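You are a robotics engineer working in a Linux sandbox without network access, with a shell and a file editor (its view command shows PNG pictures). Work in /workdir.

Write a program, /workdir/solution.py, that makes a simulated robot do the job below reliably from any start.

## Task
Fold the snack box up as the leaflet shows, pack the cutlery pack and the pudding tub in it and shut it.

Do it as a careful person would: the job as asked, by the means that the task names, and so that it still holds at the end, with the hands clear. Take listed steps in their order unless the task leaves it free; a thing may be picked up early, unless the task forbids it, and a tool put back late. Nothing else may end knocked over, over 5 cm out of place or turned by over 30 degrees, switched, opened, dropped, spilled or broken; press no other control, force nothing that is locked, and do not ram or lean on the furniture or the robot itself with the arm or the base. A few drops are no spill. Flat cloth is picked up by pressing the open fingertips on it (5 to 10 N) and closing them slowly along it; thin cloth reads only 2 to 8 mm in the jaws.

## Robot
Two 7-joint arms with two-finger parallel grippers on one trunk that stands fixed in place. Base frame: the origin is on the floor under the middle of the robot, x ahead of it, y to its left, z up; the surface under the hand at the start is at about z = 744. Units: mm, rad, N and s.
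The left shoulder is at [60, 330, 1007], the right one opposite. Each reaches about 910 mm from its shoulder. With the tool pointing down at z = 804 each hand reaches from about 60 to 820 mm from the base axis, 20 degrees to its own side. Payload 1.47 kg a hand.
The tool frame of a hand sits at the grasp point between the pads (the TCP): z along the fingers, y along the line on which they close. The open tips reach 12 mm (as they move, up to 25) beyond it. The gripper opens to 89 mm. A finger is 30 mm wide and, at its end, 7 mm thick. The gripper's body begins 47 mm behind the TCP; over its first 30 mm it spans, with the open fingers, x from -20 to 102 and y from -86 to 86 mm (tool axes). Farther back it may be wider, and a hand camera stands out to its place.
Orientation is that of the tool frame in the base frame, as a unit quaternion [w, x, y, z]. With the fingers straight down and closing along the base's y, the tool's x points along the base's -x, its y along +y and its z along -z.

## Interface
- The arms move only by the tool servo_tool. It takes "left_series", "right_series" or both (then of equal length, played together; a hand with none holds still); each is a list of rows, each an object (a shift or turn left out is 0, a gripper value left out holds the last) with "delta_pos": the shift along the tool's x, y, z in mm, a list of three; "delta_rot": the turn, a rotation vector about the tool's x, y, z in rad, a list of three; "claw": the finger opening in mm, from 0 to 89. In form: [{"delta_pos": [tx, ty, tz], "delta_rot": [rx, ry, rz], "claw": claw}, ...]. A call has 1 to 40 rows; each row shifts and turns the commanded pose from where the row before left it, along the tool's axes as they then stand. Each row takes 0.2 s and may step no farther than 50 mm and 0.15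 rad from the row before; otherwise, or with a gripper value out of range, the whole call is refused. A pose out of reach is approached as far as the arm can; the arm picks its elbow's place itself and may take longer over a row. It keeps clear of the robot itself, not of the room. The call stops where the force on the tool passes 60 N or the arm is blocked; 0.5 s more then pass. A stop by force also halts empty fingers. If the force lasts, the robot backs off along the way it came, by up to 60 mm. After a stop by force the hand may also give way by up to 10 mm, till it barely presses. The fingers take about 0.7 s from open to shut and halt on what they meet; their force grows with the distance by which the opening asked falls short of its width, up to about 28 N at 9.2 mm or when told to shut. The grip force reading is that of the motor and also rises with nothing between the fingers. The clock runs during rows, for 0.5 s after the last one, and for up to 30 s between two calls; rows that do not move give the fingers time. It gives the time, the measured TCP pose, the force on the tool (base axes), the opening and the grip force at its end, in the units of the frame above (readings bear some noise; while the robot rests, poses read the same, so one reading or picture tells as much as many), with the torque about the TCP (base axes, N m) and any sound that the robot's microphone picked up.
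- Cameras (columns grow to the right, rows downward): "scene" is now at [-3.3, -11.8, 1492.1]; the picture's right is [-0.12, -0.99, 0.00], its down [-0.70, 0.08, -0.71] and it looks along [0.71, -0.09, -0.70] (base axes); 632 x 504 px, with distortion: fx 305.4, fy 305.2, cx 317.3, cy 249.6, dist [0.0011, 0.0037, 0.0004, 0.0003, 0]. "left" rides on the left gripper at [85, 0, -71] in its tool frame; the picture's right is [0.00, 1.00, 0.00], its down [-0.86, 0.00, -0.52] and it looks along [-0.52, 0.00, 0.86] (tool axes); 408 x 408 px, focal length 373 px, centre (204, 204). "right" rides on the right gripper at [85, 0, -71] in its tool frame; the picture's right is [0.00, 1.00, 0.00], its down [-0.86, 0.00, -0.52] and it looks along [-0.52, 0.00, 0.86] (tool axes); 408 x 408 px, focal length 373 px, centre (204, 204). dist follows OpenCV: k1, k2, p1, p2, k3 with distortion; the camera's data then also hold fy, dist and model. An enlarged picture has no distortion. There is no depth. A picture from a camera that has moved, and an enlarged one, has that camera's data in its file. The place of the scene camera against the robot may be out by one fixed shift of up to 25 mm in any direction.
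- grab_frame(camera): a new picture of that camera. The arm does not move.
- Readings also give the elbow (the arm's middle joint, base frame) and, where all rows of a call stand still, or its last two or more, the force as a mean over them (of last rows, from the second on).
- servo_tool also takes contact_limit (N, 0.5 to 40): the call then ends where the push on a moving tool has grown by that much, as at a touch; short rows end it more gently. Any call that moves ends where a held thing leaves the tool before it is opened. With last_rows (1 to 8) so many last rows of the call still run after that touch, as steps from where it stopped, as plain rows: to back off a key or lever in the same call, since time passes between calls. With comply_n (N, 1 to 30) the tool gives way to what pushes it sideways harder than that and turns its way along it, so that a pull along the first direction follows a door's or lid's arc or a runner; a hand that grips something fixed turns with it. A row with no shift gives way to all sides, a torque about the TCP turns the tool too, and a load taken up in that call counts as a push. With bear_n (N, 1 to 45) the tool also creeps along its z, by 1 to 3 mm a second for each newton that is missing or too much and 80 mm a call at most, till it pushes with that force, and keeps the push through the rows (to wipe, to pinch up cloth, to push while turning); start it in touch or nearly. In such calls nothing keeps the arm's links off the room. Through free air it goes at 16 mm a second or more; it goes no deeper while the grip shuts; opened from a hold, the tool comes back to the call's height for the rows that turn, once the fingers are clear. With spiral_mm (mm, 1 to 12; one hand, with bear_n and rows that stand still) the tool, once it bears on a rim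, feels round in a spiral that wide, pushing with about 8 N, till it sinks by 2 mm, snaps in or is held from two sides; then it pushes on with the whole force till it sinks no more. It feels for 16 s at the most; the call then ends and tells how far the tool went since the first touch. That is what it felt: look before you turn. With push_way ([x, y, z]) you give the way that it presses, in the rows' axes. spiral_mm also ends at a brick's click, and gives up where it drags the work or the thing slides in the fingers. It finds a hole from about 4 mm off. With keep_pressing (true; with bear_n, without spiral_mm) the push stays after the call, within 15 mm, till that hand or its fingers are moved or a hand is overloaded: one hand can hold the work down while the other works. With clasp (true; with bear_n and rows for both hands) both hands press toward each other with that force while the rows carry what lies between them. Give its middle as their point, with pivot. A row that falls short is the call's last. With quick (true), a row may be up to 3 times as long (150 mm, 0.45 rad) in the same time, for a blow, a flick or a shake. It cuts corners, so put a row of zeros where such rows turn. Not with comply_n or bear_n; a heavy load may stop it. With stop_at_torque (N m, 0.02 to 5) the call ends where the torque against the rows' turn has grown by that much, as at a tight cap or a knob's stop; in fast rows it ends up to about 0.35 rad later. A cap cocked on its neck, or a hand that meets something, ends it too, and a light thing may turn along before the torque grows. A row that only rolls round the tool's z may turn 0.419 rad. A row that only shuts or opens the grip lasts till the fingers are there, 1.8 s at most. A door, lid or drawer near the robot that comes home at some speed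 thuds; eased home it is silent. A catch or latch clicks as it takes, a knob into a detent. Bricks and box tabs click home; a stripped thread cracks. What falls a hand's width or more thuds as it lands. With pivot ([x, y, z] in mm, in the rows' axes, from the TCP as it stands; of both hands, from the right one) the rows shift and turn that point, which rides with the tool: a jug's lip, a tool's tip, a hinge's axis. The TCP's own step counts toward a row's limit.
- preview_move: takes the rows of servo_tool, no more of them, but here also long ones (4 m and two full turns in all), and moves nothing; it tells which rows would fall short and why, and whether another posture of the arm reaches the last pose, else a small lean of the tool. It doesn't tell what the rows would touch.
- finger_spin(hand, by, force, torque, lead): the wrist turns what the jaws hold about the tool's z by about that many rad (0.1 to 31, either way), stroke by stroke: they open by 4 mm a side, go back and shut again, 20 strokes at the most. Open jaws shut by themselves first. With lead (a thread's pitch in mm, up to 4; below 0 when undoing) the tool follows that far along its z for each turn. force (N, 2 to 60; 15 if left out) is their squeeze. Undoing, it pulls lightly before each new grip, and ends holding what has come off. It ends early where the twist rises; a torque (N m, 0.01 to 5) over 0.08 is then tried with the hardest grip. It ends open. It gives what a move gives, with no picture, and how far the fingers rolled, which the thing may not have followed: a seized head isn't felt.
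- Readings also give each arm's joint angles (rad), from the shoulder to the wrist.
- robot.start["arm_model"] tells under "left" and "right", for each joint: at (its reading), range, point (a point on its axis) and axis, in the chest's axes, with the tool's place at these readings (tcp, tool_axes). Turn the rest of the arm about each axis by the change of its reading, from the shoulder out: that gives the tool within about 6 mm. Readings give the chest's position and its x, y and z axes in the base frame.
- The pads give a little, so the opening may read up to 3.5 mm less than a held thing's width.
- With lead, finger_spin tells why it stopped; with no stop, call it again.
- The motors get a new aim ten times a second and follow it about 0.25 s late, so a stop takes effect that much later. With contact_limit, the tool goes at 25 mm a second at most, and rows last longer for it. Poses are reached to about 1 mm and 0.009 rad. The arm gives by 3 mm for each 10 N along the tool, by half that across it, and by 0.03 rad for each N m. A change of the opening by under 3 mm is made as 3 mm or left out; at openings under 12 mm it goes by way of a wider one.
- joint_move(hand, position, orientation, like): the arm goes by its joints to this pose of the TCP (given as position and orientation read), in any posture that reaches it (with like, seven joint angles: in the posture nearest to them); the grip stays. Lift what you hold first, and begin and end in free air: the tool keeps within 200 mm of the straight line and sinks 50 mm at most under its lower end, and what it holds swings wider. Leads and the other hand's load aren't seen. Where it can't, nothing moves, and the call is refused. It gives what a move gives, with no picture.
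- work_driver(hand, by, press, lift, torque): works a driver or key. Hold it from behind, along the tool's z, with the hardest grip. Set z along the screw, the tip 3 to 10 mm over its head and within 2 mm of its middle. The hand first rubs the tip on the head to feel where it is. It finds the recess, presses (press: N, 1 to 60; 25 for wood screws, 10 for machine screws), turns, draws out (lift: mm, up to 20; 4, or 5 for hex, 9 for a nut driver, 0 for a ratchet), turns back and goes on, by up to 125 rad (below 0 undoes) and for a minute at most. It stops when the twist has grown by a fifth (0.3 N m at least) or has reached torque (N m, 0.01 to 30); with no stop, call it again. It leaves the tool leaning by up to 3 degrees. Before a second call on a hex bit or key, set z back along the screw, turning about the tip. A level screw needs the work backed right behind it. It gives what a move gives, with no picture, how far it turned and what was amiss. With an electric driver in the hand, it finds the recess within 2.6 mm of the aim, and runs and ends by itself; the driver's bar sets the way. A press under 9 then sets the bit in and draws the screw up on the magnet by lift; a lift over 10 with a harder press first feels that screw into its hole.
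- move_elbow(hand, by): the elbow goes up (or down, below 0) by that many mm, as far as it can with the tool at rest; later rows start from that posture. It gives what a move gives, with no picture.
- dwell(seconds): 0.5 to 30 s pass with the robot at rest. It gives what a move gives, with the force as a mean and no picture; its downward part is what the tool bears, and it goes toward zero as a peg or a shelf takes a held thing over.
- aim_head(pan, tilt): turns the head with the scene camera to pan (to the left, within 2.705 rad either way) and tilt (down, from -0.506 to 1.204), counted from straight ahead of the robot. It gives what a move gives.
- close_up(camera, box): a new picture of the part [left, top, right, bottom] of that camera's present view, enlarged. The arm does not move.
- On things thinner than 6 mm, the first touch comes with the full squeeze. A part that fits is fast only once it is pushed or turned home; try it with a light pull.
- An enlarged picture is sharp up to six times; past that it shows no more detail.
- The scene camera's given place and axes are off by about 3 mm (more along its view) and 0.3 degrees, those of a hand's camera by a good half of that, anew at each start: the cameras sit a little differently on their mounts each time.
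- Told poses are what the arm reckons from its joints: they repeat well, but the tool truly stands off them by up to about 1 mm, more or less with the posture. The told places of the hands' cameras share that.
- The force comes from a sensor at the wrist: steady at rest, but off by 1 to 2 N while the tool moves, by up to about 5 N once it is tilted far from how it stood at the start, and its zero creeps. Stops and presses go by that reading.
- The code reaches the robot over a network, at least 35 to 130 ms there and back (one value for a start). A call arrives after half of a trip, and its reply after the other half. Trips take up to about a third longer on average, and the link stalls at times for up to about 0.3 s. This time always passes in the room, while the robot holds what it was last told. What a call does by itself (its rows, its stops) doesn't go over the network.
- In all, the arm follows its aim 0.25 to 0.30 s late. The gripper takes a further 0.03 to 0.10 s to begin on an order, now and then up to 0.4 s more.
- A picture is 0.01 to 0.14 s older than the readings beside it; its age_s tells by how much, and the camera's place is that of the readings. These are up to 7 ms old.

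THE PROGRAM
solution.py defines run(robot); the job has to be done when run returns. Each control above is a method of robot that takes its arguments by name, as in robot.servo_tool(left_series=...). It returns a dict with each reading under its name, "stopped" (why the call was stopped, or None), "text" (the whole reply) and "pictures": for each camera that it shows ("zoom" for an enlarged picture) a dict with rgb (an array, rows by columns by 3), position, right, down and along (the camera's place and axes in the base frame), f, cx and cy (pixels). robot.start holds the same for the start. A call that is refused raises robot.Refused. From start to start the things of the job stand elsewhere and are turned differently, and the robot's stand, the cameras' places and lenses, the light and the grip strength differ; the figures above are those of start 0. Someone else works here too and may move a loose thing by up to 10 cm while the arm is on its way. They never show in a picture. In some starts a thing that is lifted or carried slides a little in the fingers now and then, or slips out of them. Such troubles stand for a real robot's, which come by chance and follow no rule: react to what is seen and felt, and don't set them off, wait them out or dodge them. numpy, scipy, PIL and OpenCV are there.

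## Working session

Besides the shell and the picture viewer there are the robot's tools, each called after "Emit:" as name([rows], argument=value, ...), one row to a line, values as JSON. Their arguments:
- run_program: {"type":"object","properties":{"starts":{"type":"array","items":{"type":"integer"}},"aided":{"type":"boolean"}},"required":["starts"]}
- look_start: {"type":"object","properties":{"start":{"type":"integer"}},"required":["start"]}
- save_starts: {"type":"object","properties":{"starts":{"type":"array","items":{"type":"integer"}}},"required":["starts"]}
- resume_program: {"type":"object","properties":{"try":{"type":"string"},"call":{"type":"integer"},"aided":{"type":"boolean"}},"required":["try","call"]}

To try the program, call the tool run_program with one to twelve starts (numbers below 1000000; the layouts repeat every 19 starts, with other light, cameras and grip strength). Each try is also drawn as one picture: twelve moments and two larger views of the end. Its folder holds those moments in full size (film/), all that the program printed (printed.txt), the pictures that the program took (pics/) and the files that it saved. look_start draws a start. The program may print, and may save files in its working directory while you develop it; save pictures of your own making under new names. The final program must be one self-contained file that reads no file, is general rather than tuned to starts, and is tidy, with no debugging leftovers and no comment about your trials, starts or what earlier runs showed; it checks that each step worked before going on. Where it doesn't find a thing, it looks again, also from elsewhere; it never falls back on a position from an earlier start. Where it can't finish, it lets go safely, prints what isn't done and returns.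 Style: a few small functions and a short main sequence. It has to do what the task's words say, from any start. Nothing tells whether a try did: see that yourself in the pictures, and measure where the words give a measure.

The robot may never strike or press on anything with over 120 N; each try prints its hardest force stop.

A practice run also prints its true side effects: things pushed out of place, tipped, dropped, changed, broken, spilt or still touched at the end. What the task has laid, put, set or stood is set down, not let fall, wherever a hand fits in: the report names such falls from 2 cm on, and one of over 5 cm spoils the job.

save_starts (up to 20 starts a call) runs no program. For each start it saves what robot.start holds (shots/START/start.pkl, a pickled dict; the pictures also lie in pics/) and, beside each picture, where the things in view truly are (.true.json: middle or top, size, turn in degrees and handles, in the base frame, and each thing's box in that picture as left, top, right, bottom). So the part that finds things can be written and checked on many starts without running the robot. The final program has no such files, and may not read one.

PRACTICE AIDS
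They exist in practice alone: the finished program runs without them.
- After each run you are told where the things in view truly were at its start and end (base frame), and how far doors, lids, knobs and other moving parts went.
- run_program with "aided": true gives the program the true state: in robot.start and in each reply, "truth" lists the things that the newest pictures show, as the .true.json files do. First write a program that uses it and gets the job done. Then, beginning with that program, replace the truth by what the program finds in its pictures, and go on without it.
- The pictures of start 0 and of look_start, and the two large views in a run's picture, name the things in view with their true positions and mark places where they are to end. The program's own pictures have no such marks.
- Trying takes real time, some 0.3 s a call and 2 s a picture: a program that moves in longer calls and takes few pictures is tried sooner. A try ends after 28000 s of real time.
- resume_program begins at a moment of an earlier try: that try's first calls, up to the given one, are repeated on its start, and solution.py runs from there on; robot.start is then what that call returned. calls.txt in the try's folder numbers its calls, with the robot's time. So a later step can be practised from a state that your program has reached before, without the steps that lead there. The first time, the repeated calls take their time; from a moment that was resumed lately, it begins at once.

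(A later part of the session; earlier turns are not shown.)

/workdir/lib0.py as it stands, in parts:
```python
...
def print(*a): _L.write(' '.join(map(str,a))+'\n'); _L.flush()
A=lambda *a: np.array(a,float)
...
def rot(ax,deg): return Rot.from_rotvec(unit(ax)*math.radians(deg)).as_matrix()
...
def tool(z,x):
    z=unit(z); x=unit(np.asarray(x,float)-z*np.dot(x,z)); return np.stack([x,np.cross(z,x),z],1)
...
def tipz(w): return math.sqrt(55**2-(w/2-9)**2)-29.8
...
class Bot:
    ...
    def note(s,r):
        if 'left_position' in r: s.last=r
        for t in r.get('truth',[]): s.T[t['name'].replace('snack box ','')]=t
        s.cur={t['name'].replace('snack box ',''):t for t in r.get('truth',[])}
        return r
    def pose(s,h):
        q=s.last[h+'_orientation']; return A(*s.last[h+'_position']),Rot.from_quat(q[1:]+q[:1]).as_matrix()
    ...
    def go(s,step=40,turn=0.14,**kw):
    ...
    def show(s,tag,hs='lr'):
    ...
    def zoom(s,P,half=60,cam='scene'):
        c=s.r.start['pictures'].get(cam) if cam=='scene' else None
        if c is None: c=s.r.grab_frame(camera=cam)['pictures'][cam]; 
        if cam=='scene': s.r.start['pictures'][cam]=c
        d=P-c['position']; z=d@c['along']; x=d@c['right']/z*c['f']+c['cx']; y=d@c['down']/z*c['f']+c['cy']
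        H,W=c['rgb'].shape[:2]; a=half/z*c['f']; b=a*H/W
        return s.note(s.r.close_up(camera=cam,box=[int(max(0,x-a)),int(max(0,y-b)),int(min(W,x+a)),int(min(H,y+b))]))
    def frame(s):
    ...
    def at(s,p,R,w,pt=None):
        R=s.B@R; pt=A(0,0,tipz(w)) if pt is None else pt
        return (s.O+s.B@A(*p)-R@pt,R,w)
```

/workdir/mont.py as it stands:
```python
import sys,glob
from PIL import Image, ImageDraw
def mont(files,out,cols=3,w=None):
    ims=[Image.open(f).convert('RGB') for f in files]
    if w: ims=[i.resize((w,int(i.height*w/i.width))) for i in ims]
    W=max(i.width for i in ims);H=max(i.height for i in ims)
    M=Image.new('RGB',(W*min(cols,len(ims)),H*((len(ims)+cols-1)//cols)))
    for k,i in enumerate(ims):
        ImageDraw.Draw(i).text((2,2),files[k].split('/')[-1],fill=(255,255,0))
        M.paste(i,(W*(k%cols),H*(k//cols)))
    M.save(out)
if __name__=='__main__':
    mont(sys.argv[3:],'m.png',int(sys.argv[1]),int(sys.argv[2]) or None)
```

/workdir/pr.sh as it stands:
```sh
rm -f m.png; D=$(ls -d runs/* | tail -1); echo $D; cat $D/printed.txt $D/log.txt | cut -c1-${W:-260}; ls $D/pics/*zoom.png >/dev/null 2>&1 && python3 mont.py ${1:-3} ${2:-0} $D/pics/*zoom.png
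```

```bash
cd /workdir; cat lib0.py - > solution.py <<'E'
def run(robot):
    b=Bot(robot); b.z0=738.4
    print(b.frame())
    H=rot(Y,-25)@tool(-Z,-X); hp=A(13,0,tipz(80)-1)
    R=lambda a:rot(X,a)@tool(-Z,-Y)
    pt=A(-15,0,tipz(0))
    b.go(right=b.at((30,-128,100),R(0),0,pt),left=b.at((-200,0,150),H,80,hp))
    b.note(robot.grab_frame(camera='scene'))
    b.go(left=b.at((-70,0,10),H,80,hp))
    b.go(left=b.at((-72,-1,-10),H,80,hp),step=3); b.show('lpress')
    b.go(right=b.at((30,-128,10),R(0),0,pt))
    z=0.5
    b.go(right=[b.at((30,v,z),R(0),0,pt) for v in(-126,-116)],step=4); b.show('push')
    def arc(a,r,t): return b.at((30,-58.5-r*math.cos(math.radians(a)),z+r*math.sin(math.radians(a))),R(t),0,pt)
    b.go(right=[arc(8,57,3),arc(16,57,6)],step=10); b.show('lift')
    b.go(right=[arc(25,55,10),arc(35,50,10)],step=10); b.show('lift')
    b.go(right=[arc(45,40,0)],step=10); b.show('45','r')
    c=45
    for a in(30,20,60,40,20,90,70,50,30,120,90,60,40,150,120,90,60,40,90,40):
        b.go(right=[arc(x,45,0) for x in np.linspace(c,a,5)[1:]],step=30); b.show('a%d'%a,'r'); c=a
    b.note(robot.dwell(seconds=10)); b.show('dwell')
    b.go(right=[arc(x,45,0) for x in np.linspace(c,175,8)[1:]],step=30); b.show('a175','r')
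    b.note(robot.dwell(seconds=5)); b.show('dwell')
    b.go(right=[arc(x,45,0) for x in np.linspace(175,40,8)[1:]],step=30); b.show('a40','r')
    b.note(robot.dwell(seconds=10)); b.show('dwell')
    b.zoom(b.O,300)
E
```

```text
(no output)
```

Emit:
run_program(starts=[10], aided=true)

```text
start 10: the program ran to its end; ended at 80 s after 35 calls; force stops 0; side effects: snack box is still touched; picture: runs/010_start10/film.png
truly, at the start (base frame, mm): snack box middle [490.0, -201.0, 739.0], turned -92.0 degrees; cutlery pack middle [656.0, 57.0, 755.0], turned 11.0 degrees; snack box inside top [494.0, -201.0, 740.0], turned -92.0 degrees; pudding tub middle [751.0, 156.0, 764.0], turned -77.0 degrees; snack box right outer wall middle [484.0, -333.0, 739.0], turned to -0.0 degrees (shut 90.0, open 0.0); snack box right back ear middle [572.0, -329.0, 739.0], turned to 0.0 degrees (shut 90.0, open 0.0); snack box right wall top middle [483.0, -366.0, 739.0], turned to -0.0 degrees (shut 90.0, open 0.0); snack box back wall middle [579.0, -205.0, 739.0], turned to -0.0 degrees (shut 90.0, open 0.0); snack box right inner wall middle [481.0, -399.0, 739.0], turned to 0.0 degrees (shut 90.0, open 0.0); snack box right front ear middle [397.0, -321.0, 739.0], turned to -0.0 degrees (shut 90.0, open 0.0); snack box right lid wing middle [664.0, -324.0, 739.0], turned to 0.0 degrees (shut 90.0, open 0.0); snack box front wall middle [401.0, -197.0, 739.0], turned to 0.0 degrees (shut 90.0, open 0.0); snack box lid middle [668.0, -209.0, 739.0], turned to 0.0 degrees (shut 90.0, open 0.0); snack box left inner wall middle [498.0, -3.0, 739.0], turned to 0.0 degrees (shut 90.0, open 0.0); snack box left back ear middle [583.0, -80.0, 739.0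], turned to 0.0 degrees (shut 90.0, open 0.0); snack box left outer wall middle [496.0, -69.0, 739.0], turned to -0.0 degrees (shut 90.0, open 0.0)
truly, at the end (base frame, mm): snack box middle [493.0, -201.0, 739.0], turned -92.0 degrees; cutlery pack middle [656.0, 57.0, 755.0], turned 11.0 degrees; snack box inside top [497.0, -201.0, 740.0], turned -92.0 degrees; pudding tub middle [751.0, 156.0, 764.0], turned -77.0 degrees; snack box front wall middle [404.0, -198.0, 739.0], turned to 0.0 degrees (shut 90.0, open 0.0); snack box left outer wall middle [497.0, -69.0, 739.0], turned to 0.0 degrees (shut 90.0, open 0.0); snack box left wall top middle [498.0, -36.0, 739.0], turned to -0.0 degrees (shut 90.0, open 0.0); snack box left back ear middle [585.0, -80.0, 739.0], turned to 0.0 degrees (shut 90.0, open 0.0); snack box left front ear middle [409.0, -74.0, 739.0], turned to 0.0 degrees (shut 90.0, open 0.0); snack box right front ear middle [401.0, -323.0, 739.0], turned to 0.0 degrees (shut 90.0, open 0.0); snack box back wall middle [582.0, -204.0, 739.0], turned to 0.0 degrees (shut 90.0, open 0.0); snack box left inner wall middle [499.0, -3.0, 739.0], turned to 0.0 degrees (shut 90.0, open 0.0); snack box right outer wall middle [489.0, -333.0, 739.0], turned to -0.0 degrees (shut 90.0, open 0.0); snack box right wall top middle [488.0, -366.0, 739.0], turned to 0.0 degrees (shut 90.0, open 0.0); snack box left lid wing middle [676.0, -91.0, 739.0], turned to 0.0 degrees (shut 90.0, open 0.0); snack box lid middle [671.0, -207.0, 739.0], turned to -0.0 degrees (shut 90.0, open 0.0)
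truly, parts that move: snack box right outer wall turns from 90 (shut) to 0 (open) degrees: -0 at the start, -0 to -0 on the way, -0 at the end; snack box right back ear turns from 90 (shut) to 0 (open) degrees: 0 at the start, 0 to 0 on the way, 0 at the end; snack box right wall top turns from 90 (shut) to 0 (open) degrees: -0 at the start, -0 to -0 on the way, 0 at the end; snack box back wall turns from 90 (shut) to 0 (open) degrees: -0 at the start, -0 to -0 on the way, 0 at the end; snack box right inner wall turns from 90 (shut) to 0 (open) degrees: 0 at the start, 0 to 0 on the way, -0 at the end; snack box right front ear turns from 90 (shut) to 0 (open) degrees: -0 at the start, -0 to -0 on the way, 0 at the end; snack box right lid wing turns from 90 (shut) to 0 (open) degrees: 0 at the start, 0 to 0 on the way, 0 at the end; snack box front wall turns from 90 (shut) to 0 (open) degrees: 0 at the start, 0 to 0 on the way, 0 at the end
```

```bash
cd /workdir; sh pr.sh
```

```text
runs/010_start10
(array([ 489.7, -200.8,  738.4]), -92.42)
lpress |l e1.9,2.2,11.4 F-4.1,-4.0,15.1 w83.2 |r e0.2,0.3,-1.2 F-0.0,0.1,0.0 w0.0 |  box 0,0,1 -92 0
push |l e1.9,2.3,11.5 F-4.0,-3.6,14.3 w82.8 |r e-0.4,-3.7,-0.6 F1.4,-10.3,10.1 w0.0 |  box 0,0,1 -92 0
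lift |l e2.5,3.5,11.7 F-1.7,-2.3,13.2 w82.4 |r e0.2,0.1,-1.4 F0.3,-0.1,0.4 w0.0 |  box 0,3,1 -92 0
lift |l e2.5,3.5,11.7 F-2.0,-2.7,13.2 w82.4 |r e0.2,-0.5,-1.5 F0.3,-0.2,-0.1 w0.0 |  box 0,3,1 -92 0
45 |r e0.3,-0.4,-0.9 F0.0,-0.2,0.4 w0.0 |  box 0,3,1 -92 0
a30 |r e0.1,0.0,-1.2 F0.5,0.5,0.2 w0.0 |  box 0,3,1 -92 0
a20 |r e0.2,0.0,-1.0 F0.3,-0.1,0.0 w0.0 |  box 0,3,1 -92 0
a60 |r e0.5,0.2,-0.8 F-0.1,-0.3,0.1 w0.0 |  box 0,3,1 -92 0
a40 |r e0.5,-0.5,-1.4 F0.0,-0.2,-0.2 w0.0 |  box 0,3,1 -92 0
a20 |r e-0.2,-0.5,-1.5 F-0.4,-0.2,0.0 w0.0 |  box 0,3,1 -92 0
a90 |r e-0.1,-0.8,-0.9 F-0.5,-0.1,0.1 w0.0 |  box 0,3,1 -92 0
a70 |r e0.4,0.1,-0.5 F0.1,0.3,0.0 w0.0 |  box 0,3,1 -92 0
a50 |r e0.5,-0.4,-1.4 F0.0,-0.3,0.0 w0.0 |  box 0,3,1 -92 0
a30 |r e0.5,-0.5,-1.5 F0.0,-0.2,0.1 w0.0 |  box 0,3,1 -92 0
a120 |r e0.3,0.4,-1.2 F0.0,-0.3,0.2 w0.0 |  box 0,3,1 -92 0
a90 |r e0.8,-0.7,-1.3 F-0.0,0.3,0.0 w0.0 |  box 0,3,1 -92 0
a60 |r e0.0,-0.7,-1.3 F0.2,-0.1,0.3 w0.0 |  box 0,3,1 -92 0
a40 |r e0.4,-1.2,-1.0 F-0.1,-0.1,0.2 w0.0 |  box 0,3,1 -92 0
a150 |r e-0.4,-0.4,-1.0 F-0.3,-0.0,0.2 w0.0 |  box 0,3,1 -92 0
a120 |r e0.9,-1.0,-1.9 F-0.2,-0.3,0.1 w0.0 |  box 0,3,1 -92 0
a90 |r e0.8,-0.3,-1.2 F0.3,0.1,0.3 w0.0 |  box 0,3,1 -92 0
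a60 |r e0.3,-0.7,-1.4 F0.1,0.1,-0.1 w0.0 |  box 0,3,1 -92 0
a40 |r e0.0,-0.6,-1.5 F-0.1,-0.0,0.2 w0.0 |  box 0,3,1 -92 0
a90 |r e0.8,-0.3,-0.5 F-0.2,-0.4,-0.3 w0.0 |  box 0,3,1 -92 0
a40 |r e0.9,-1.3,-1.0 F-0.2,-0.0,-0.2 w0.0 |  box 0,3,1 -92 0
dwell |l e2.8,3.2,11.6 F-2.0,-2.7,13.3 w82.4 |r e0.8,-1.1,-0.8 F0.1,0.3,0.2 w0.0 |  box 0,3,1 -92 0
a175 |r e0.6,-0.7,-2.0 F0.3,0.2,-0.2 w0.0 |  box 0,3,1 -92 0
dwell |l e2.8,3.2,11.6 F-2.1,-2.6,13.7 w82.4 |r e0.4,-0.9,-1.8 F0.1,-0.2,-0.1 w0.0 |  box 0,3,1 -92 0
a40 |r e0.6,-0.6,-1.0 F0.1,0.1,-0.1 w0.0 |  box 0,3,1 -92 0
dwell |l e2.9,3.2,11.6 F-2.0,-2.6,13.7 w82.4 |r e0.3,-1.0,-0.8 F0.2,-0.1,-0.2 w0.0 |  box 0,3,1 -92 0
```

```bash
cd /workdir; cat > top.py <<'E'
import json,numpy as np,cv2,pickle
ims=[]
for s in range(19):
    st=pickle.load(open(f'shots/{s}/start.pkl','rb'));c=st['pictures']['scene']
    T={t['name']:t for cam in('scene','left','right') for t in json.load(open(f'shots/{s}/pics/000_{cam}.true.json'))['things']}
    z0=T['snack box']['foot_top_z'][0]
    Yy,Xx=np.meshgrid(np.arange(700,-1100,-4.),np.arange(1300,-100,-4.))
    P=np.stack([Xx,Yy,z0+0*Xx],-1)-c['position']
    z=P@c['along'];x=P@c['right']/z*c['f']+c['cx'];y=P@c['down']/z*c['f']+c['cy']
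    o=cv2.remap(c['rgb'][...,::-1].copy(),x.astype('f4'),y.astype('f4'),cv2.INTER_LINEAR)
    for sy in(330,-330): cv2.circle(o,((700-sy)//4,(1300-60)//4),720//4,(0,255,255),1); cv2.circle(o,((700-sy)//4,(1300-60)//4),3,(0,255,255),1)
    cv2.putText(o,str(s),(5,20),0,.7,(255,255,255),2); ims.append(o); print(s,round(c['f']),c['dist'])
ims.append(0*o)
cv2.imwrite('m.png',np.vstack([np.hstack(ims[i:i+4]) for i in range(0,20,4)]))
E
python3 top.py
```

```text
0 305 [0.0011 0.0037 0.0004 0.0003 0.    ]
1 316 [0.0011 0.0037 0.0004 0.0003 0.    ]
2 256 [0.0011 0.0037 0.0004 0.0003 0.    ]
3 306 [0.0011 0.0037 0.0004 0.0003 0.    ]
4 259 [0.0011 0.0037 0.0004 0.0003 0.    ]
5 285 [0.0011 0.0037 0.0004 0.0003 0.    ]
6 305 [0.0011 0.0037 0.0004 0.0003 0.    ]
7 243 [0.0011 0.0037 0.0004 0.0003 0.    ]
8 312 [0.0011 0.0037 0.0004 0.0003 0.    ]
9 321 [0.0011 0.0037 0.0004 0.0003 0.    ]
10 258 [0.0011 0.0037 0.0004 0.0003 0.    ]
11 261 [0.0011 0.0037 0.0004 0.0003 0.    ]
12 251 [0.0011 0.0037 0.0004 0.0003 0.    ]
13 247 [0.0011 0.0037 0.0004 0.0003 0.    ]
14 309 [0.0011 0.0037 0.0004 0.0003 0.    ]
15 280 [0.0011 0.0037 0.0004 0.0003 0.    ]
16 302 [0.0011 0.0037 0.0004 0.0003 0.    ]
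17 269 [0.0011 0.0037 0.0004 0.0003 0.    ]
18 261 [0.0011 0.0037 0.0004 0.0003 0.    ]
```

View /workdir/m.png

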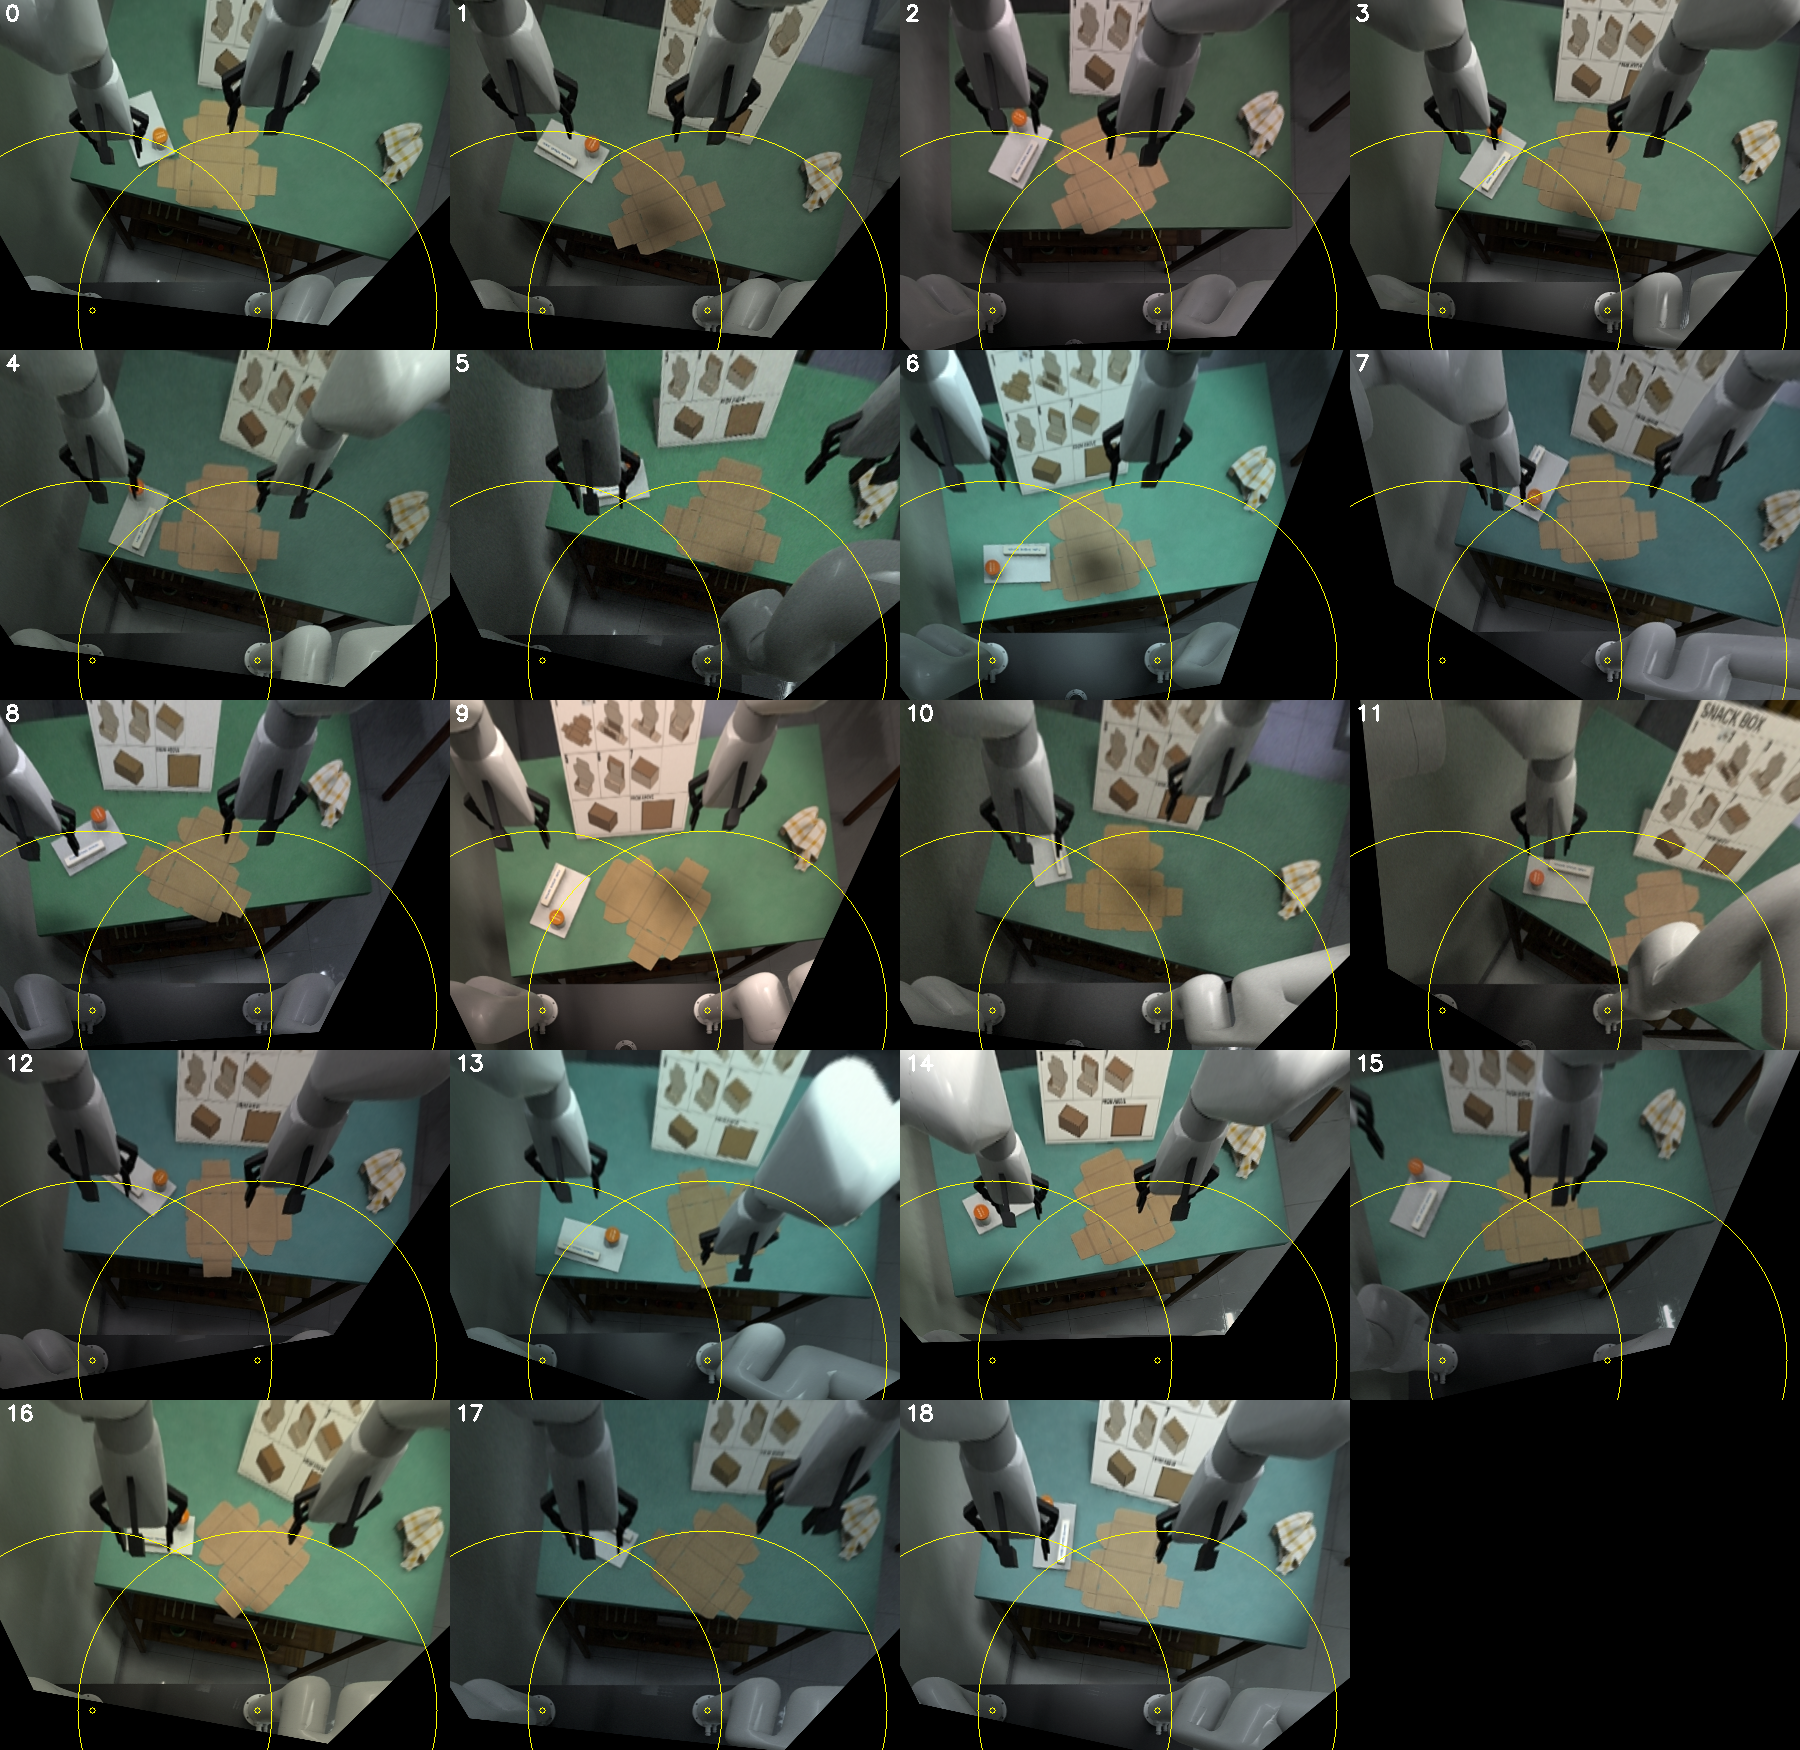

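```bash
cd /workdir; cat lib0.py - > solution.py <<'E'
def run(robot):
    b=Bot(robot); b.z0=738.4
    print(b.frame())
    D=tool(-Z,-Y)
    b.go(right=b.at((0,20,15),D,80))
    b.go(right=b.at((0,20,1.6-2.5),D,80),step=3); b.show('press')
    b.go(right=b.at((0,-70,1.6-2.5),rot(Z,-10)@D,80),step=15); b.show('drag')
    b.go(right=b.at((0,-70,55),rot(Z,-10)@D,80)); print(b.frame())
    H=rot(Y,-25)@tool(-Z,-X); hp=A(13,0,tipz(80)-1)
    R=lambda a:rot(X,a)@tool(-Z,-Y)
    pt=A(-15,0,tipz(0))
    b.go(right=b.at((30,-150,100),R(25),0,pt),left=b.at((-200,0,150),H,80,hp))
    b.note(robot.grab_frame(camera='scene'))
    b.go(left=b.at((-70,20,10),H,80,hp))
    b.go(left=b.at((-72,19,-7),H,80,hp),step=3); b.show('lpress')
    b.go(right=[b.at((30,v,z),R(25),0,pt) for v,z in((-140,-20),(-112,-20))],step=20); b.show('push')
    def arc(a,r,t): return b.at((30,-58.5-r*math.cos(math.radians(a)),1+r*math.sin(math.radians(a))),R(t),0,pt)
    b.go(right=[arc(5,52,25),arc(16,50,25)],step=10); b.show('lift')
    b.go(right=[arc(35,45,10)],step=10); b.show('lift')
    b.go(right=[arc(45,45,0)],step=10); b.show('45','r')
    if b.cur['front wall']['now']<20: return b.zoom(b.O,300)
    c=45
    for a in(30,20,60,40,20,90,70,50,30,120,90,60,40,150,120,90,60,40,90,40):
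        b.go(right=[arc(x,45,0) for x in np.linspace(c,a,5)[1:]],step=30); b.show('a%d'%a,'r'); c=a
    b.note(robot.dwell(seconds=10)); b.show('dwell')
    b.go(right=[arc(x,45,0) for x in np.linspace(c,160,8)[1:]],step=30); b.show('a160','r')
    b.note(robot.dwell(seconds=5)); b.show('dwell')
    b.go(right=[arc(x,45,0) for x in np.linspace(160,40,8)[1:]],step=30); b.show('a40','r')
    b.note(robot.dwell(seconds=10)); b.show('dwell')
    b.zoom(b.O,300)
E
```

```text
(no output)
```

Emit:
run_program(starts=[10], aided=true)

```text
start 10: the program ran to its end; ended at 27 s after 13 calls; force stops 2, the hardest at 378 N; side effects: snack box back is still touched; picture: runs/011_start10/film.png
truly, at the start (base frame, mm): snack box middle [490.0, -201.0, 739.0], turned -92.0 degrees; cutlery pack middle [656.0, 57.0, 755.0], turned 11.0 degrees; snack box inside top [494.0, -201.0, 740.0], turned -92.0 degrees; pudding tub middle [751.0, 156.0, 764.0], turned -77.0 degrees; snack box right outer wall middle [484.0, -333.0, 739.0], turned to -0.0 degrees (shut 90.0, open 0.0); snack box right back ear middle [572.0, -329.0, 739.0], turned to 0.0 degrees (shut 90.0, open 0.0); snack box right wall top middle [483.0, -366.0, 739.0], turned to -0.0 degrees (shut 90.0, open 0.0); snack box back wall middle [579.0, -205.0, 739.0], turned to -0.0 degrees (shut 90.0, open 0.0); snack box right inner wall middle [481.0, -399.0, 739.0], turned to 0.0 degrees (shut 90.0, open 0.0); snack box right front ear middle [397.0, -321.0, 739.0], turned to -0.0 degrees (shut 90.0, open 0.0); snack box right lid wing middle [664.0, -324.0, 739.0], turned to 0.0 degrees (shut 90.0, open 0.0); snack box front wall middle [401.0, -197.0, 739.0], turned to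 0.0 degrees (shut 90.0, open 0.0); snack box lid middle [668.0, -209.0, 739.0], turned to 0.0 degrees (shut 90.0, open 0.0); snack box left inner wall middle [498.0, -3.0, 739.0], turned to 0.0 degrees (shut 90.0, open 0.0); snack box left back ear middle [583.0, -80.0, 739.0], turned to 0.0 degrees (shut 90.0, open 0.0); snack box left outer wall middle [496.0, -69.0, 739.0], turned to -0.0 degrees (shut 90.0, open 0.0)
truly, at the end (base frame, mm): snack box middle [468.0, -195.0, 739.0], turned -94.0 degrees; cutlery pack middle [656.0, 57.0, 755.0], turned 11.0 degrees; snack box inside top [472.0, -195.0, 740.0], turned -94.0 degrees; pudding tub middle [751.0, 156.0, 764.0], turned -77.0 degrees; snack box front wall middle [379.0, -188.0, 739.0], turned to 0.0 degrees (shut 90.0, open 0.0); snack box left outer wall middle [477.0, -63.0, 739.0], turned to 0.0 degrees (shut 90.0, open 0.0); snack box back wall middle [557.0, -201.0, 739.0], turned to -0.0 degrees (shut 90.0, open 0.0); snack box left back ear middle [565.0, -77.0, 739.0], turned to 0.1 degrees (shut 90.0, open 0.0); snack box right front ear middle [371.0, -313.0, 739.0], turned to 0.0 degrees (shut 90.0, open 0.0); snack box left wall top middle [480.0, -30.0, 739.0], turned to 0.0 degrees (shut 90.0, open 0.0); snack box left front ear middle [389.0, -64.0, 739.0], turned to 0.1 degrees (shut 90.0, open 0.0); snack box left inner wall middle [482.0, 3.0, 739.0], turned to 0.0 degrees (shut 90.0, open 0.0); snack box right outer wall middle [458.0, -326.0, 739.0], turned to 0.0 degrees (shut 90.0, open 0.0); snack box lid middle [645.0, -208.0, 739.0], turned to 0.0 degrees (shut 90.0, open 0.0); snack box left lid wing middle [655.0, -92.0, 739.0], turned to 0.0 degrees (shut 90.0, open 0.0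); snack box right wall top middle [456.0, -360.0, 739.0], turned to 0.0 degrees (shut 90.0, open 0.0)
truly, parts that move: snack box right outer wall turns from 90 (shut) to 0 (open) degrees: -0 at the start, -0 to -0 on the way, 0 at the end; snack box right back ear turns from 90 (shut) to 0 (open) degrees: 0 at the start, 0 to 0 on the way, 0 at the end; snack box right wall top turns from 90 (shut) to 0 (open) degrees: -0 at the start, -0 to -0 on the way, 0 at the end; snack box back wall turns from 90 (shut) to 0 (open) degrees: -0 at the start, -0 to -0 on the way, -0 at the end; snack box right inner wall turns from 90 (shut) to 0 (open) degrees: 0 at the start, 0 to 0 on the way, 0 at the end; snack box right front ear turns from 90 (shut) to 0 (open) degrees: -0 at the start, -0 to -0 on the way, 0 at the end; snack box right lid wing turns from 90 (shut) to 0 (open) degrees: 0 at the start, 0 to 0 on the way, 0 at the end; snack box front wall turns from 90 (shut) to 0 (open) degrees: 0 at the start, 0 to 0 on the way, 0 at the end
```

```bash
cd /workdir; sh pr.sh
```

```text
runs/011_start10
(array([ 489.7, -200.8,  738.4]), -92.42)
press |l e-0.1,-0.1,0.0 F0.0,-0.1,0.2 w88.8 |r e0.0,0.7,2.5 F0.4,-1.5,5.3 w80.4 |  box 0,0,1 -92 0
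drag |l e-0.0,0.1,0.0 F0.2,-0.1,0.1 w88.8 |r e0.0,1.1,2.5 F-0.1,2.6,4.4 w80.4 |  box -1,-24,1 -94 0
(array([ 465.8, -198.7,  738.4]), -93.91)
lpress |l e1.2,2.1,8.8 F-3.2,-2.6,11.1 w82.0 |r e-0.1,1.3,0.5 F-0.2,-0.2,-0.4 w0.0 |  box 0,0,1 -94 0
STOP stopped in row 7 (right hand): the force on the tool passed its limit at 313 N (the readin
push |l e0.0,0.0,0.0 F-0.2,-1.1,0.2 w80.0 |r e0.0,0.0,0.0 F-1.4,-0.5,0.8 w0.0 |  box 0,0,1 -94 0
STOP stopped in row 4 (right hand): the force on the tool passed its limit at 378 N (the readin
lift |l e0.0,0.0,0.0 F4.5,-4.2,0.6 w80.0 |r e0.0,0.0,0.0 F-4.6,-4.5,3.7 w0.8 |  box -3,1,1 -94 0
lift |l e-1.9,1.7,-0.4 F-0.7,-0.5,-1.2 w80.0 |r e-0.4,2.7,-2.0 F-0.1,0.1,0.0 w0.0 |  box -4,2,1 -94 0
45 |r e-0.2,2.1,-2.5 F-0.4,-0.3,-0.1 w0.0 |  box -4,2,1 -94 0
```

```bash
cd /workdir; python3 - <<'E'
t=open('solution.py').read()
a=t.index("    b.go(right=b.at((0,20,15)");c=t.index("    H=rot(Y,-25)")
t=t[:a]+'''    b.go(right=b.at((0,315,15),D,80))
    b.go(right=b.at((0,315,-1.5),D,80),step=3); b.show('press')
    Q=rot(Z,-10)
    b.go(right=b.at(Q@A(0,307,0)+A(-30,-75,-1.5),Q@D,80),step=8); b.show('drag')
    b.go(right=b.at(Q@A(0,317,0)+A(-30,-75,50),Q@D,80)); print(b.frame())
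    if b.O[0]>430: return
'''+t[c:]
t=t.replace("    b.go(right=[b.at((30,v,z),R(25),0,pt) for v,z in((-140,-20),(-112,-20))],step=20)","    b.go(right=b.at((30,-140,25),R(25),0,pt)); b.go(right=[b.at((30,v,z),R(25),0,pt) for v,z in((-130,-20),(-112,-20))],step=4)")
open('solution.py','w').write(t)
E
```

```text
(no output)
```

Emit:
run_program(starts=[10], aided=true)

```text
start 10: the program crashed; ended at 3 s after 1 calls; force stops 0; side effects: none; picture: runs/012_start10/film.png
truly, at the start (base frame, mm): snack box middle [490.0, -201.0, 739.0], turned -92.0 degrees; cutlery pack middle [656.0, 57.0, 755.0], turned 11.0 degrees; snack box inside top [494.0, -201.0, 740.0], turned -92.0 degrees; pudding tub middle [751.0, 156.0, 764.0], turned -77.0 degrees; snack box right outer wall middle [484.0, -333.0, 739.0], turned to -0.0 degrees (shut 90.0, open 0.0); snack box right back ear middle [572.0, -329.0, 739.0], turned to 0.0 degrees (shut 90.0, open 0.0); snack box right wall top middle [483.0, -366.0, 739.0], turned to -0.0 degrees (shut 90.0, open 0.0); snack box back wall middle [579.0, -205.0, 739.0], turned to -0.0 degrees (shut 90.0, open 0.0); snack box right inner wall middle [481.0, -399.0, 739.0], turned to 0.0 degrees (shut 90.0, open 0.0); snack box right front ear middle [397.0, -321.0, 739.0], turned to -0.0 degrees (shut 90.0, open 0.0); snack box right lid wing middle [664.0, -324.0, 739.0], turned to 0.0 degrees (shut 90.0, open 0.0); snack box front wall middle [401.0, -197.0, 739.0], turned to 0.0 degrees (shut 90.0, open 0.0); snack box lid middle [668.0, -209.0, 739.0], turned to 0.0 degrees (shut 90.0, open 0.0); snack box left inner wall middle [498.0, -3.0, 739.0], turned to 0.0 degrees (shut 90.0, open 0.0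); snack box left back ear middle [583.0, -80.0, 739.0], turned to 0.0 degrees (shut 90.0, open 0.0); snack box left outer wall middle [496.0, -69.0, 739.0], turned to -0.0 degrees (shut 90.0, open 0.0)
truly, at the end (base frame, mm): snack box middle [490.0, -201.0, 739.0], turned -92.0 degrees; cutlery pack middle [656.0, 57.0, 755.0], turned 11.0 degrees; snack box inside top [494.0, -201.0, 740.0], turned -92.0 degrees; pudding tub middle [751.0, 156.0, 764.0], turned -77.0 degrees; snack box tuck flap middle [753.0, -212.0, 739.0], turned to -0.0 degrees (shut 90.0, open 0.0); snack box lid middle [668.0, -209.0, 739.0], turned to 0.0 degrees (shut 90.0, open 0.0); leaflet middle [892.0, -301.0, 871.0], turned -101.0 degrees; snack box right lid wing middle [664.0, -324.0, 739.0], turned to 0.0 degrees (shut 90.0, open 0.0); snack box left lid wing middle [674.0, -93.0, 739.0], turned to 0.0 degrees (shut 90.0, open 0.0); snack box back wall middle [579.0, -205.0, 739.0], turned to -0.0 degrees (shut 90.0, open 0.0); snack box right back ear middle [572.0, -329.0, 739.0], turned to 0.0 degrees (shut 90.0, open 0.0); snack box left back ear middle [583.0, -80.0, 739.0], turned to 0.0 degrees (shut 90.0, open 0.0); snack box right outer wall middle [484.0, -333.0, 739.0], turned to -0.0 degrees (shut 90.0, open 0.0); snack box left outer wall middle [496.0, -69.0, 739.0], turned to -0.0 degrees (shut 90.0, open 0.0); snack box right wall top middle [483.0, -366.0, 739.0], turned to -0.0 degrees (shut 90.0, open 0.0); snack box left wall top middle [497.0, -36.0, 739.0], turned to 0.0 degrees (shut 90.0, open 0.0)
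truly, parts that move: snack box right outer wall turns from 90 (shut) to 0 (open) degrees: -0 at the start, -0 to -0 on the way, -0 at the end; snack box right back ear turns from 90 (shut) to 0 (open) degrees: 0 at the start, 0 to 0 on the way, 0 at the end; snack box right wall top turns from 90 (shut) to 0 (open) degrees: -0 at the start, -0 to -0 on the way, -0 at the end; snack box back wall turns from 90 (shut) to 0 (open) degrees: -0 at the start, -0 to -0 on the way, -0 at the end; snack box right inner wall turns from 90 (shut) to 0 (open) degrees: 0 at the start, 0 to 0 on the way, 0 at the end; snack box right front ear turns from 90 (shut) to 0 (open) degrees: -0 at the start, -0 to -0 on the way, -0 at the end; snack box right lid wing turns from 90 (shut) to 0 (open) degrees: 0 at the start, 0 to 0 on the way, 0 at the end; snack box front wall turns from 90 (shut) to 0 (open) degrees: 0 at the start, 0 to 0 on the way, 0 at the end
Traceback (most recent call last):
  File "solution.py", line 99, in run
    b.go(right=b.at((0,315,15),D,80))
    ~~~~^^^^^^^^^^^^^^^^^^^^^^^^^^^^^
  File "solution.py", line 60, in go
    s.show('SHORT'); print(r['text']); raise RuntimeError('short')
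                                       ^^^^^^^^^^^^^^^^^^^^^^^^^^^
RuntimeError: short
```

```bash
cd /workdir; sh pr.sh
```

```text
runs/012_start10
Traceback (most recent call last):
  File "solution.py", line 99, in run
    b.go(right=b.at((0,315,15),D,80))
    ~~~~^^^^^^^^^^^^^^^^^^^^^^^^^^^^^
  File "solution.py", line 60, in go
    s.show('SHORT'); print(r['text']); raise RuntimeError('short')
                                       ^^^^^^^^^^^^^^^^^^^^^^^^^^^
RuntimeError: short
(array([ 489.7, -200.8,  738.4]), -92.42)
SHORT |l e0.2,-0.1,0.0 F0.2,-0.1,0.2 w88.8 |r e10.0,-30.6,26.6 F0.0,-0.1,-0.1 w80.0 |  box 0,0,1 -92 0
t: 3.1
left_position: [384.2, 73.7, 1064.6]
left_orientation: [0.0, 0.0, 1.0, 0.0]
left_wrist_force: [-0.1, -0.2, 0.2]
left_ft_torque: [0.03, -0.02, 0.0]
left_gripper_width: 88.8
left_grasp_force: 0.1
left_joint angles: [0.759, -0.223, -0.079, 1.995, -0.019, 1.37, -2.457]
left_elbow: [53.0, 343.0, 1303.8]
right_position: [773.5, -222.8, 795.6]
right_orientation: [0.001, 0.02, 1.0, -0.001]
right_wrist_force: [-0.1, 0.0, -0.1]
right_ft_torque: [0.01, -0.02, 0.0]
right_gripper_width: 80.0
right_grasp_force: 0.1
right_joint angles: [3.081, -1.374, -2.211, 0.506, -0.916, 1.457, -2.759]
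right_elbow: [355.1, -306.0, 1034.1]
right hand out of reach, approached as far as the arm can: row 9 (row 9: joint 1 at its end (1 is at the shoulder); short by 4.0 mm and 0.0 rad)
right joints allow a turn about the tool's z of: [5.76, -0.175]
chest position: [0.0, 0.0, 1007.0]
chest axes: [[1.0, 0.0, 0.0], [0.0, 1.0, 0.0], [0.0, 0.0, 1.0]]
head pan, tilt: [-0.134, 0.888]
```

```bash
cd /workdir; python3 - <<'E'
t=open('solution.py').read()
a=t.index("    b.go(right=b.at((0,315,15)");c=t.index("    H=rot(Y,-25)")
t=t[:a]+'''    O=b.O.copy()
    for k in range(6):
        b.go(right=b.at((0,20,15),D,80))
        b.go(right=b.at((0,20,1.6-2.5),D,80),step=3); b.show('press')
        b.go(right=b.at((0,-10,1.6-2.5),D,80),step=[4,2,1,2,2,2][k]); b.show('drag')
        b.go(right=b.at((0,-10,25),D,80)); print(b.frame())
        if O[0]-b.O[0]>35: break
    else: return
'''+t[c:]
t=t.replace('738.4','750.2')
open('solution.py','w').write(t)
E
```

```text
(no output)
```

Emit:
run_program(starts=[15], aided=true)

```text
start 15: the program ran to its end; ended at 47 s after 24 calls; force stops 0; side effects: none; picture: runs/013_start15/film.png
truly, at the start (base frame, mm): snack box middle [568.0, -64.0, 751.0], turned -82.0 degrees; cutlery pack middle [631.0, 383.0, 766.0], turned -27.0 degrees; snack box inside top [572.0, -63.0, 752.0], turned -82.0 degrees; pudding tub middle [767.0, 402.0, 776.0], turned -115.0 degrees; snack box front wall middle [479.0, -76.0, 751.0], turned to 0.0 degrees (shut 90.0, open 0.0); snack box left front ear middle [464.0, 48.0, 751.0], turned to -0.0 degrees (shut 90.0, open 0.0); white kitchen board middle [679.0, 405.0, 754.0], turned -115.0 degrees; snack box right front ear middle [497.0, -199.0, 751.0], turned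 to -0.0 degrees (shut 90.0, open 0.0); snack box left outer wall middle [550.0, 67.0, 751.0], turned to -0.0 degrees (shut 90.0, open 0.0); snack box left wall top middle [545.0, 100.0, 751.0], turned to 0.0 degrees (shut 90.0, open 0.0); snack box left inner wall middle [541.0, 133.0, 751.0], turned to 0.0 degrees (shut 90.0, open 0.0); snack box right outer wall middle [586.0, -194.0, 751.0], turned to 0.0 degrees (shut 90.0, open 0.0); snack box back wall middle [656.0, -51.0, 751.0], turned to -0.0 degrees (shut 90.0, open 0.0); snack box right wall top middle [590.0, -227.0, 751.0], turned to 0.0 degrees (shut 90.0, open 0.0); snack box left back ear middle [638.0, 72.0, 751.0], turned to 0.0 degrees (shut 90.0, open 0.0); snack box right inner wall middle [595.0, -260.0, 751.0], turned to 0.0 degrees (shut 90.0, open 0.0)
truly, at the end (base frame, mm): snack box middle [564.0, -64.0, 751.0], turned -82.0 degrees; cutlery pack middle [631.0, 383.0, 766.0], turned -27.0 degrees; snack box inside top [568.0, -64.0, 752.0], turned -82.0 degrees; pudding tub middle [767.0, 402.0, 776.0], turned -115.0 degrees; snack box front wall middle [476.0, -76.0, 751.0], turned to 0.0 degrees (shut 90.0, open 0.0); snack box back wall middle [653.0, -52.0, 751.0], turned to -0.0 degrees (shut 90.0, open 0.0); snack box right outer wall middle [582.0, -195.0, 751.0], turned to 0.0 degrees (shut 90.0, open 0.0); snack box left outer wall middle [546.0, 67.0, 751.0], turned to 0.0 degrees (shut 90.0, open 0.0); snack box right front ear middle [494.0, -199.0, 751.0], turned to 0.0 degrees (shut 90.0, open 0.0); snack box left front ear middle [460.0, 47.0, 751.0], turned to 0.0 degrees (shut 90.0, open 0.0); snack box right back ear middle [668.0, -175.0, 751.0], turned to 0.0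 degrees (shut 90.0, open 0.0); snack box left back ear middle [634.0, 71.0, 751.0], turned to 0.0 degrees (shut 90.0, open 0.0); snack box right wall top middle [587.0, -228.0, 751.0], turned to -0.0 degrees (shut 90.0, open 0.0); snack box left wall top middle [542.0, 100.0, 751.0], turned to -0.0 degrees (shut 90.0, open 0.0); snack box lid middle [740.0, -40.0, 751.0], turned to -0.0 degrees (shut 90.0, open 0.0); snack box right inner wall middle [591.0, -260.0, 751.0], turned to -0.0 degrees (shut 90.0, open 0.0)
truly, parts that move: snack box front wall turns from 90 (shut) to 0 (open) degrees: 0 at the start, 0 to 0 on the way, 0 at the end; snack box left front ear turns from 90 (shut) to 0 (open) degrees: -0 at the start, -0 to -0 on the way, 0 at the end; snack box right front ear turns from 90 (shut) to 0 (open) degrees: -0 at the start, -0 to -0 on the way, 0 at the end; snack box left outer wall turns from 90 (shut) to 0 (open) degrees: -0 at the start, -0 to -0 on the way, 0 at the end; snack box left wall top turns from 90 (shut) to 0 (open) degrees: 0 at the start, 0 to 0 on the way, -0 at the end; snack box left inner wall turns from 90 (shut) to 0 (open) degrees: 0 at the start, 0 to 0 on the way, -0 at the end; snack box right outer wall turns from 90 (shut) to 0 (open) degrees: 0 at the start, 0 to 0 on the way, 0 at the end; snack box back wall turns from 90 (shut) to 0 (open) degrees: -0 at the start, -0 to -0 on the way, -0 at the end
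```

```bash
cd /workdir; sh pr.sh
```

```text
runs/013_start15
(array([567.8, -63.9, 750.2]), -82.26)
press |l e-0.0,-0.1,0.0 F0.1,0.1,0.1 w88.8 |r e-0.4,0.2,2.1 F-0.2,0.6,2.7 w79.9 |  box 0,0,1 -82 0
drag |l e-0.0,-0.1,0.0 F0.0,0.0,0.0 w88.8 |r e0.1,1.3,2.4 F-0.2,1.7,3.7 w80.4 |  box 0,-1,1 -82 0
(array([566.3, -64. , 750.2]), -82.14)
press |l e-0.0,-0.1,0.0 F0.2,-0.1,0.1 w88.8 |r e-0.4,0.9,2.3 F0.2,-1.4,3.4 w80.4 |  box -0,-0,1 -82 0
drag |l e-0.0,-0.1,0.0 F0.2,-0.0,0.1 w88.8 |r e-0.1,1.1,2.4 F0.2,1.7,4.5 w80.4 |  box -0,-0,1 -82 0
(array([566. , -64. , 750.2]), -82.15)
press |l e-0.0,-0.1,0.0 F0.0,0.0,0.0 w88.8 |r e-0.1,0.5,2.3 F0.2,-1.0,3.2 w79.9 |  box -0,0,1 -82 0
drag |l e-0.0,-0.1,0.0 F-0.1,-0.2,0.2 w88.8 |r e0.2,1.3,2.3 F0.2,1.9,3.2 w80.4 |  box -0,-2,1 -82 0
(array([564.3, -64. , 750.2]), -82.14)
press |l e-0.0,-0.1,0.0 F-0.0,-0.1,0.3 w88.8 |r e0.3,0.2,2.3 F0.2,-0.9,3.1 w79.9 |  box -0,-0,1 -82 0
drag |l e-0.0,-0.1,0.0 F-0.1,0.0,0.2 w88.8 |r e0.5,0.7,2.3 F-0.2,0.9,3.0 w80.4 |  box -0,-0,1 -82 0
(array([564.2, -64. , 750.2]), -82.28)
press |l e-0.0,-0.1,0.0 F-0.1,-0.1,0.0 w88.8 |r e0.2,0.1,2.5 F0.2,-1.0,2.7 w79.9 |  box -0,-0,1 -82 0
drag |l e-0.1,-0.1,0.0 F-0.2,0.1,0.1 w88.8 |r e-0.1,-0.1,2.6 F0.2,1.0,3.1 w80.4 |  box -0,-0,1 -82 0
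(array([564.2, -64. , 750.2]), -82.28)
press |l e-0.0,-0.1,0.0 F-0.2,0.0,0.4 w88.8 |r e-0.2,0.2,2.5 F-0.0,-0.8,2.3 w79.9 |  box -0,-0,1 -82 0
drag |l e0.0,0.0,0.0 F-0.1,0.1,0.1 w88.8 |r e-0.2,0.3,2.2 F0.6,1.1,2.5 w80.4 |  box -0,-0,1 -82 0
(array([564.2, -64. , 750.2]), -82.22)
```

```bash
cd /workdir; cat lib0.py - > solution.py <<'E'
def run(robot):
    b=Bot(robot); b.z0=750.2
    print(b.frame())
    s=1
    for kind,a in [('y',a) for a in(0,10,20,30,40,50,60)]+[('x',a) for a in(10,20,30,45,60)]:
        R=rot(Y,a)@tool(-Z,X if kind=='y' else Y)
        pt=A(-13,0,24) if kind=='y' else A(0,7,24.4)
        if kind=='y': pt[0]=13; R=rot(Y,a)@tool(-Z,-X); pt[0]=-13
        if kind=='x' and a==10: b.go(right=b.at((0,0,80),R,0,pt))
        b.go(right=b.at((0,0,25),R,0,pt)); b.go(right=b.at((0,0,10),R,0,pt),step=10)
        b.go(right=b.at((0,0,-8),R,0,pt),step=1.5,contact_limit=2)
        p,Q=b.cmd['right']
        b.go(right=(p-4*Z,Q)); pm,Rm=b.pose('right')
        print(kind,a,'h %.2f'%(pm[2]-b.z0),(-Rm[2]).round(4))
        b.go(right=(p-4*Z+s*b.B@A(-25,0,0),Q),step=4); b.show('  drag','r')
        b.go(right=(p+25*Z+s*b.B@A(-25,0,0),Q)); b.frame(); s=-s
E
```

```text
(no output)
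```

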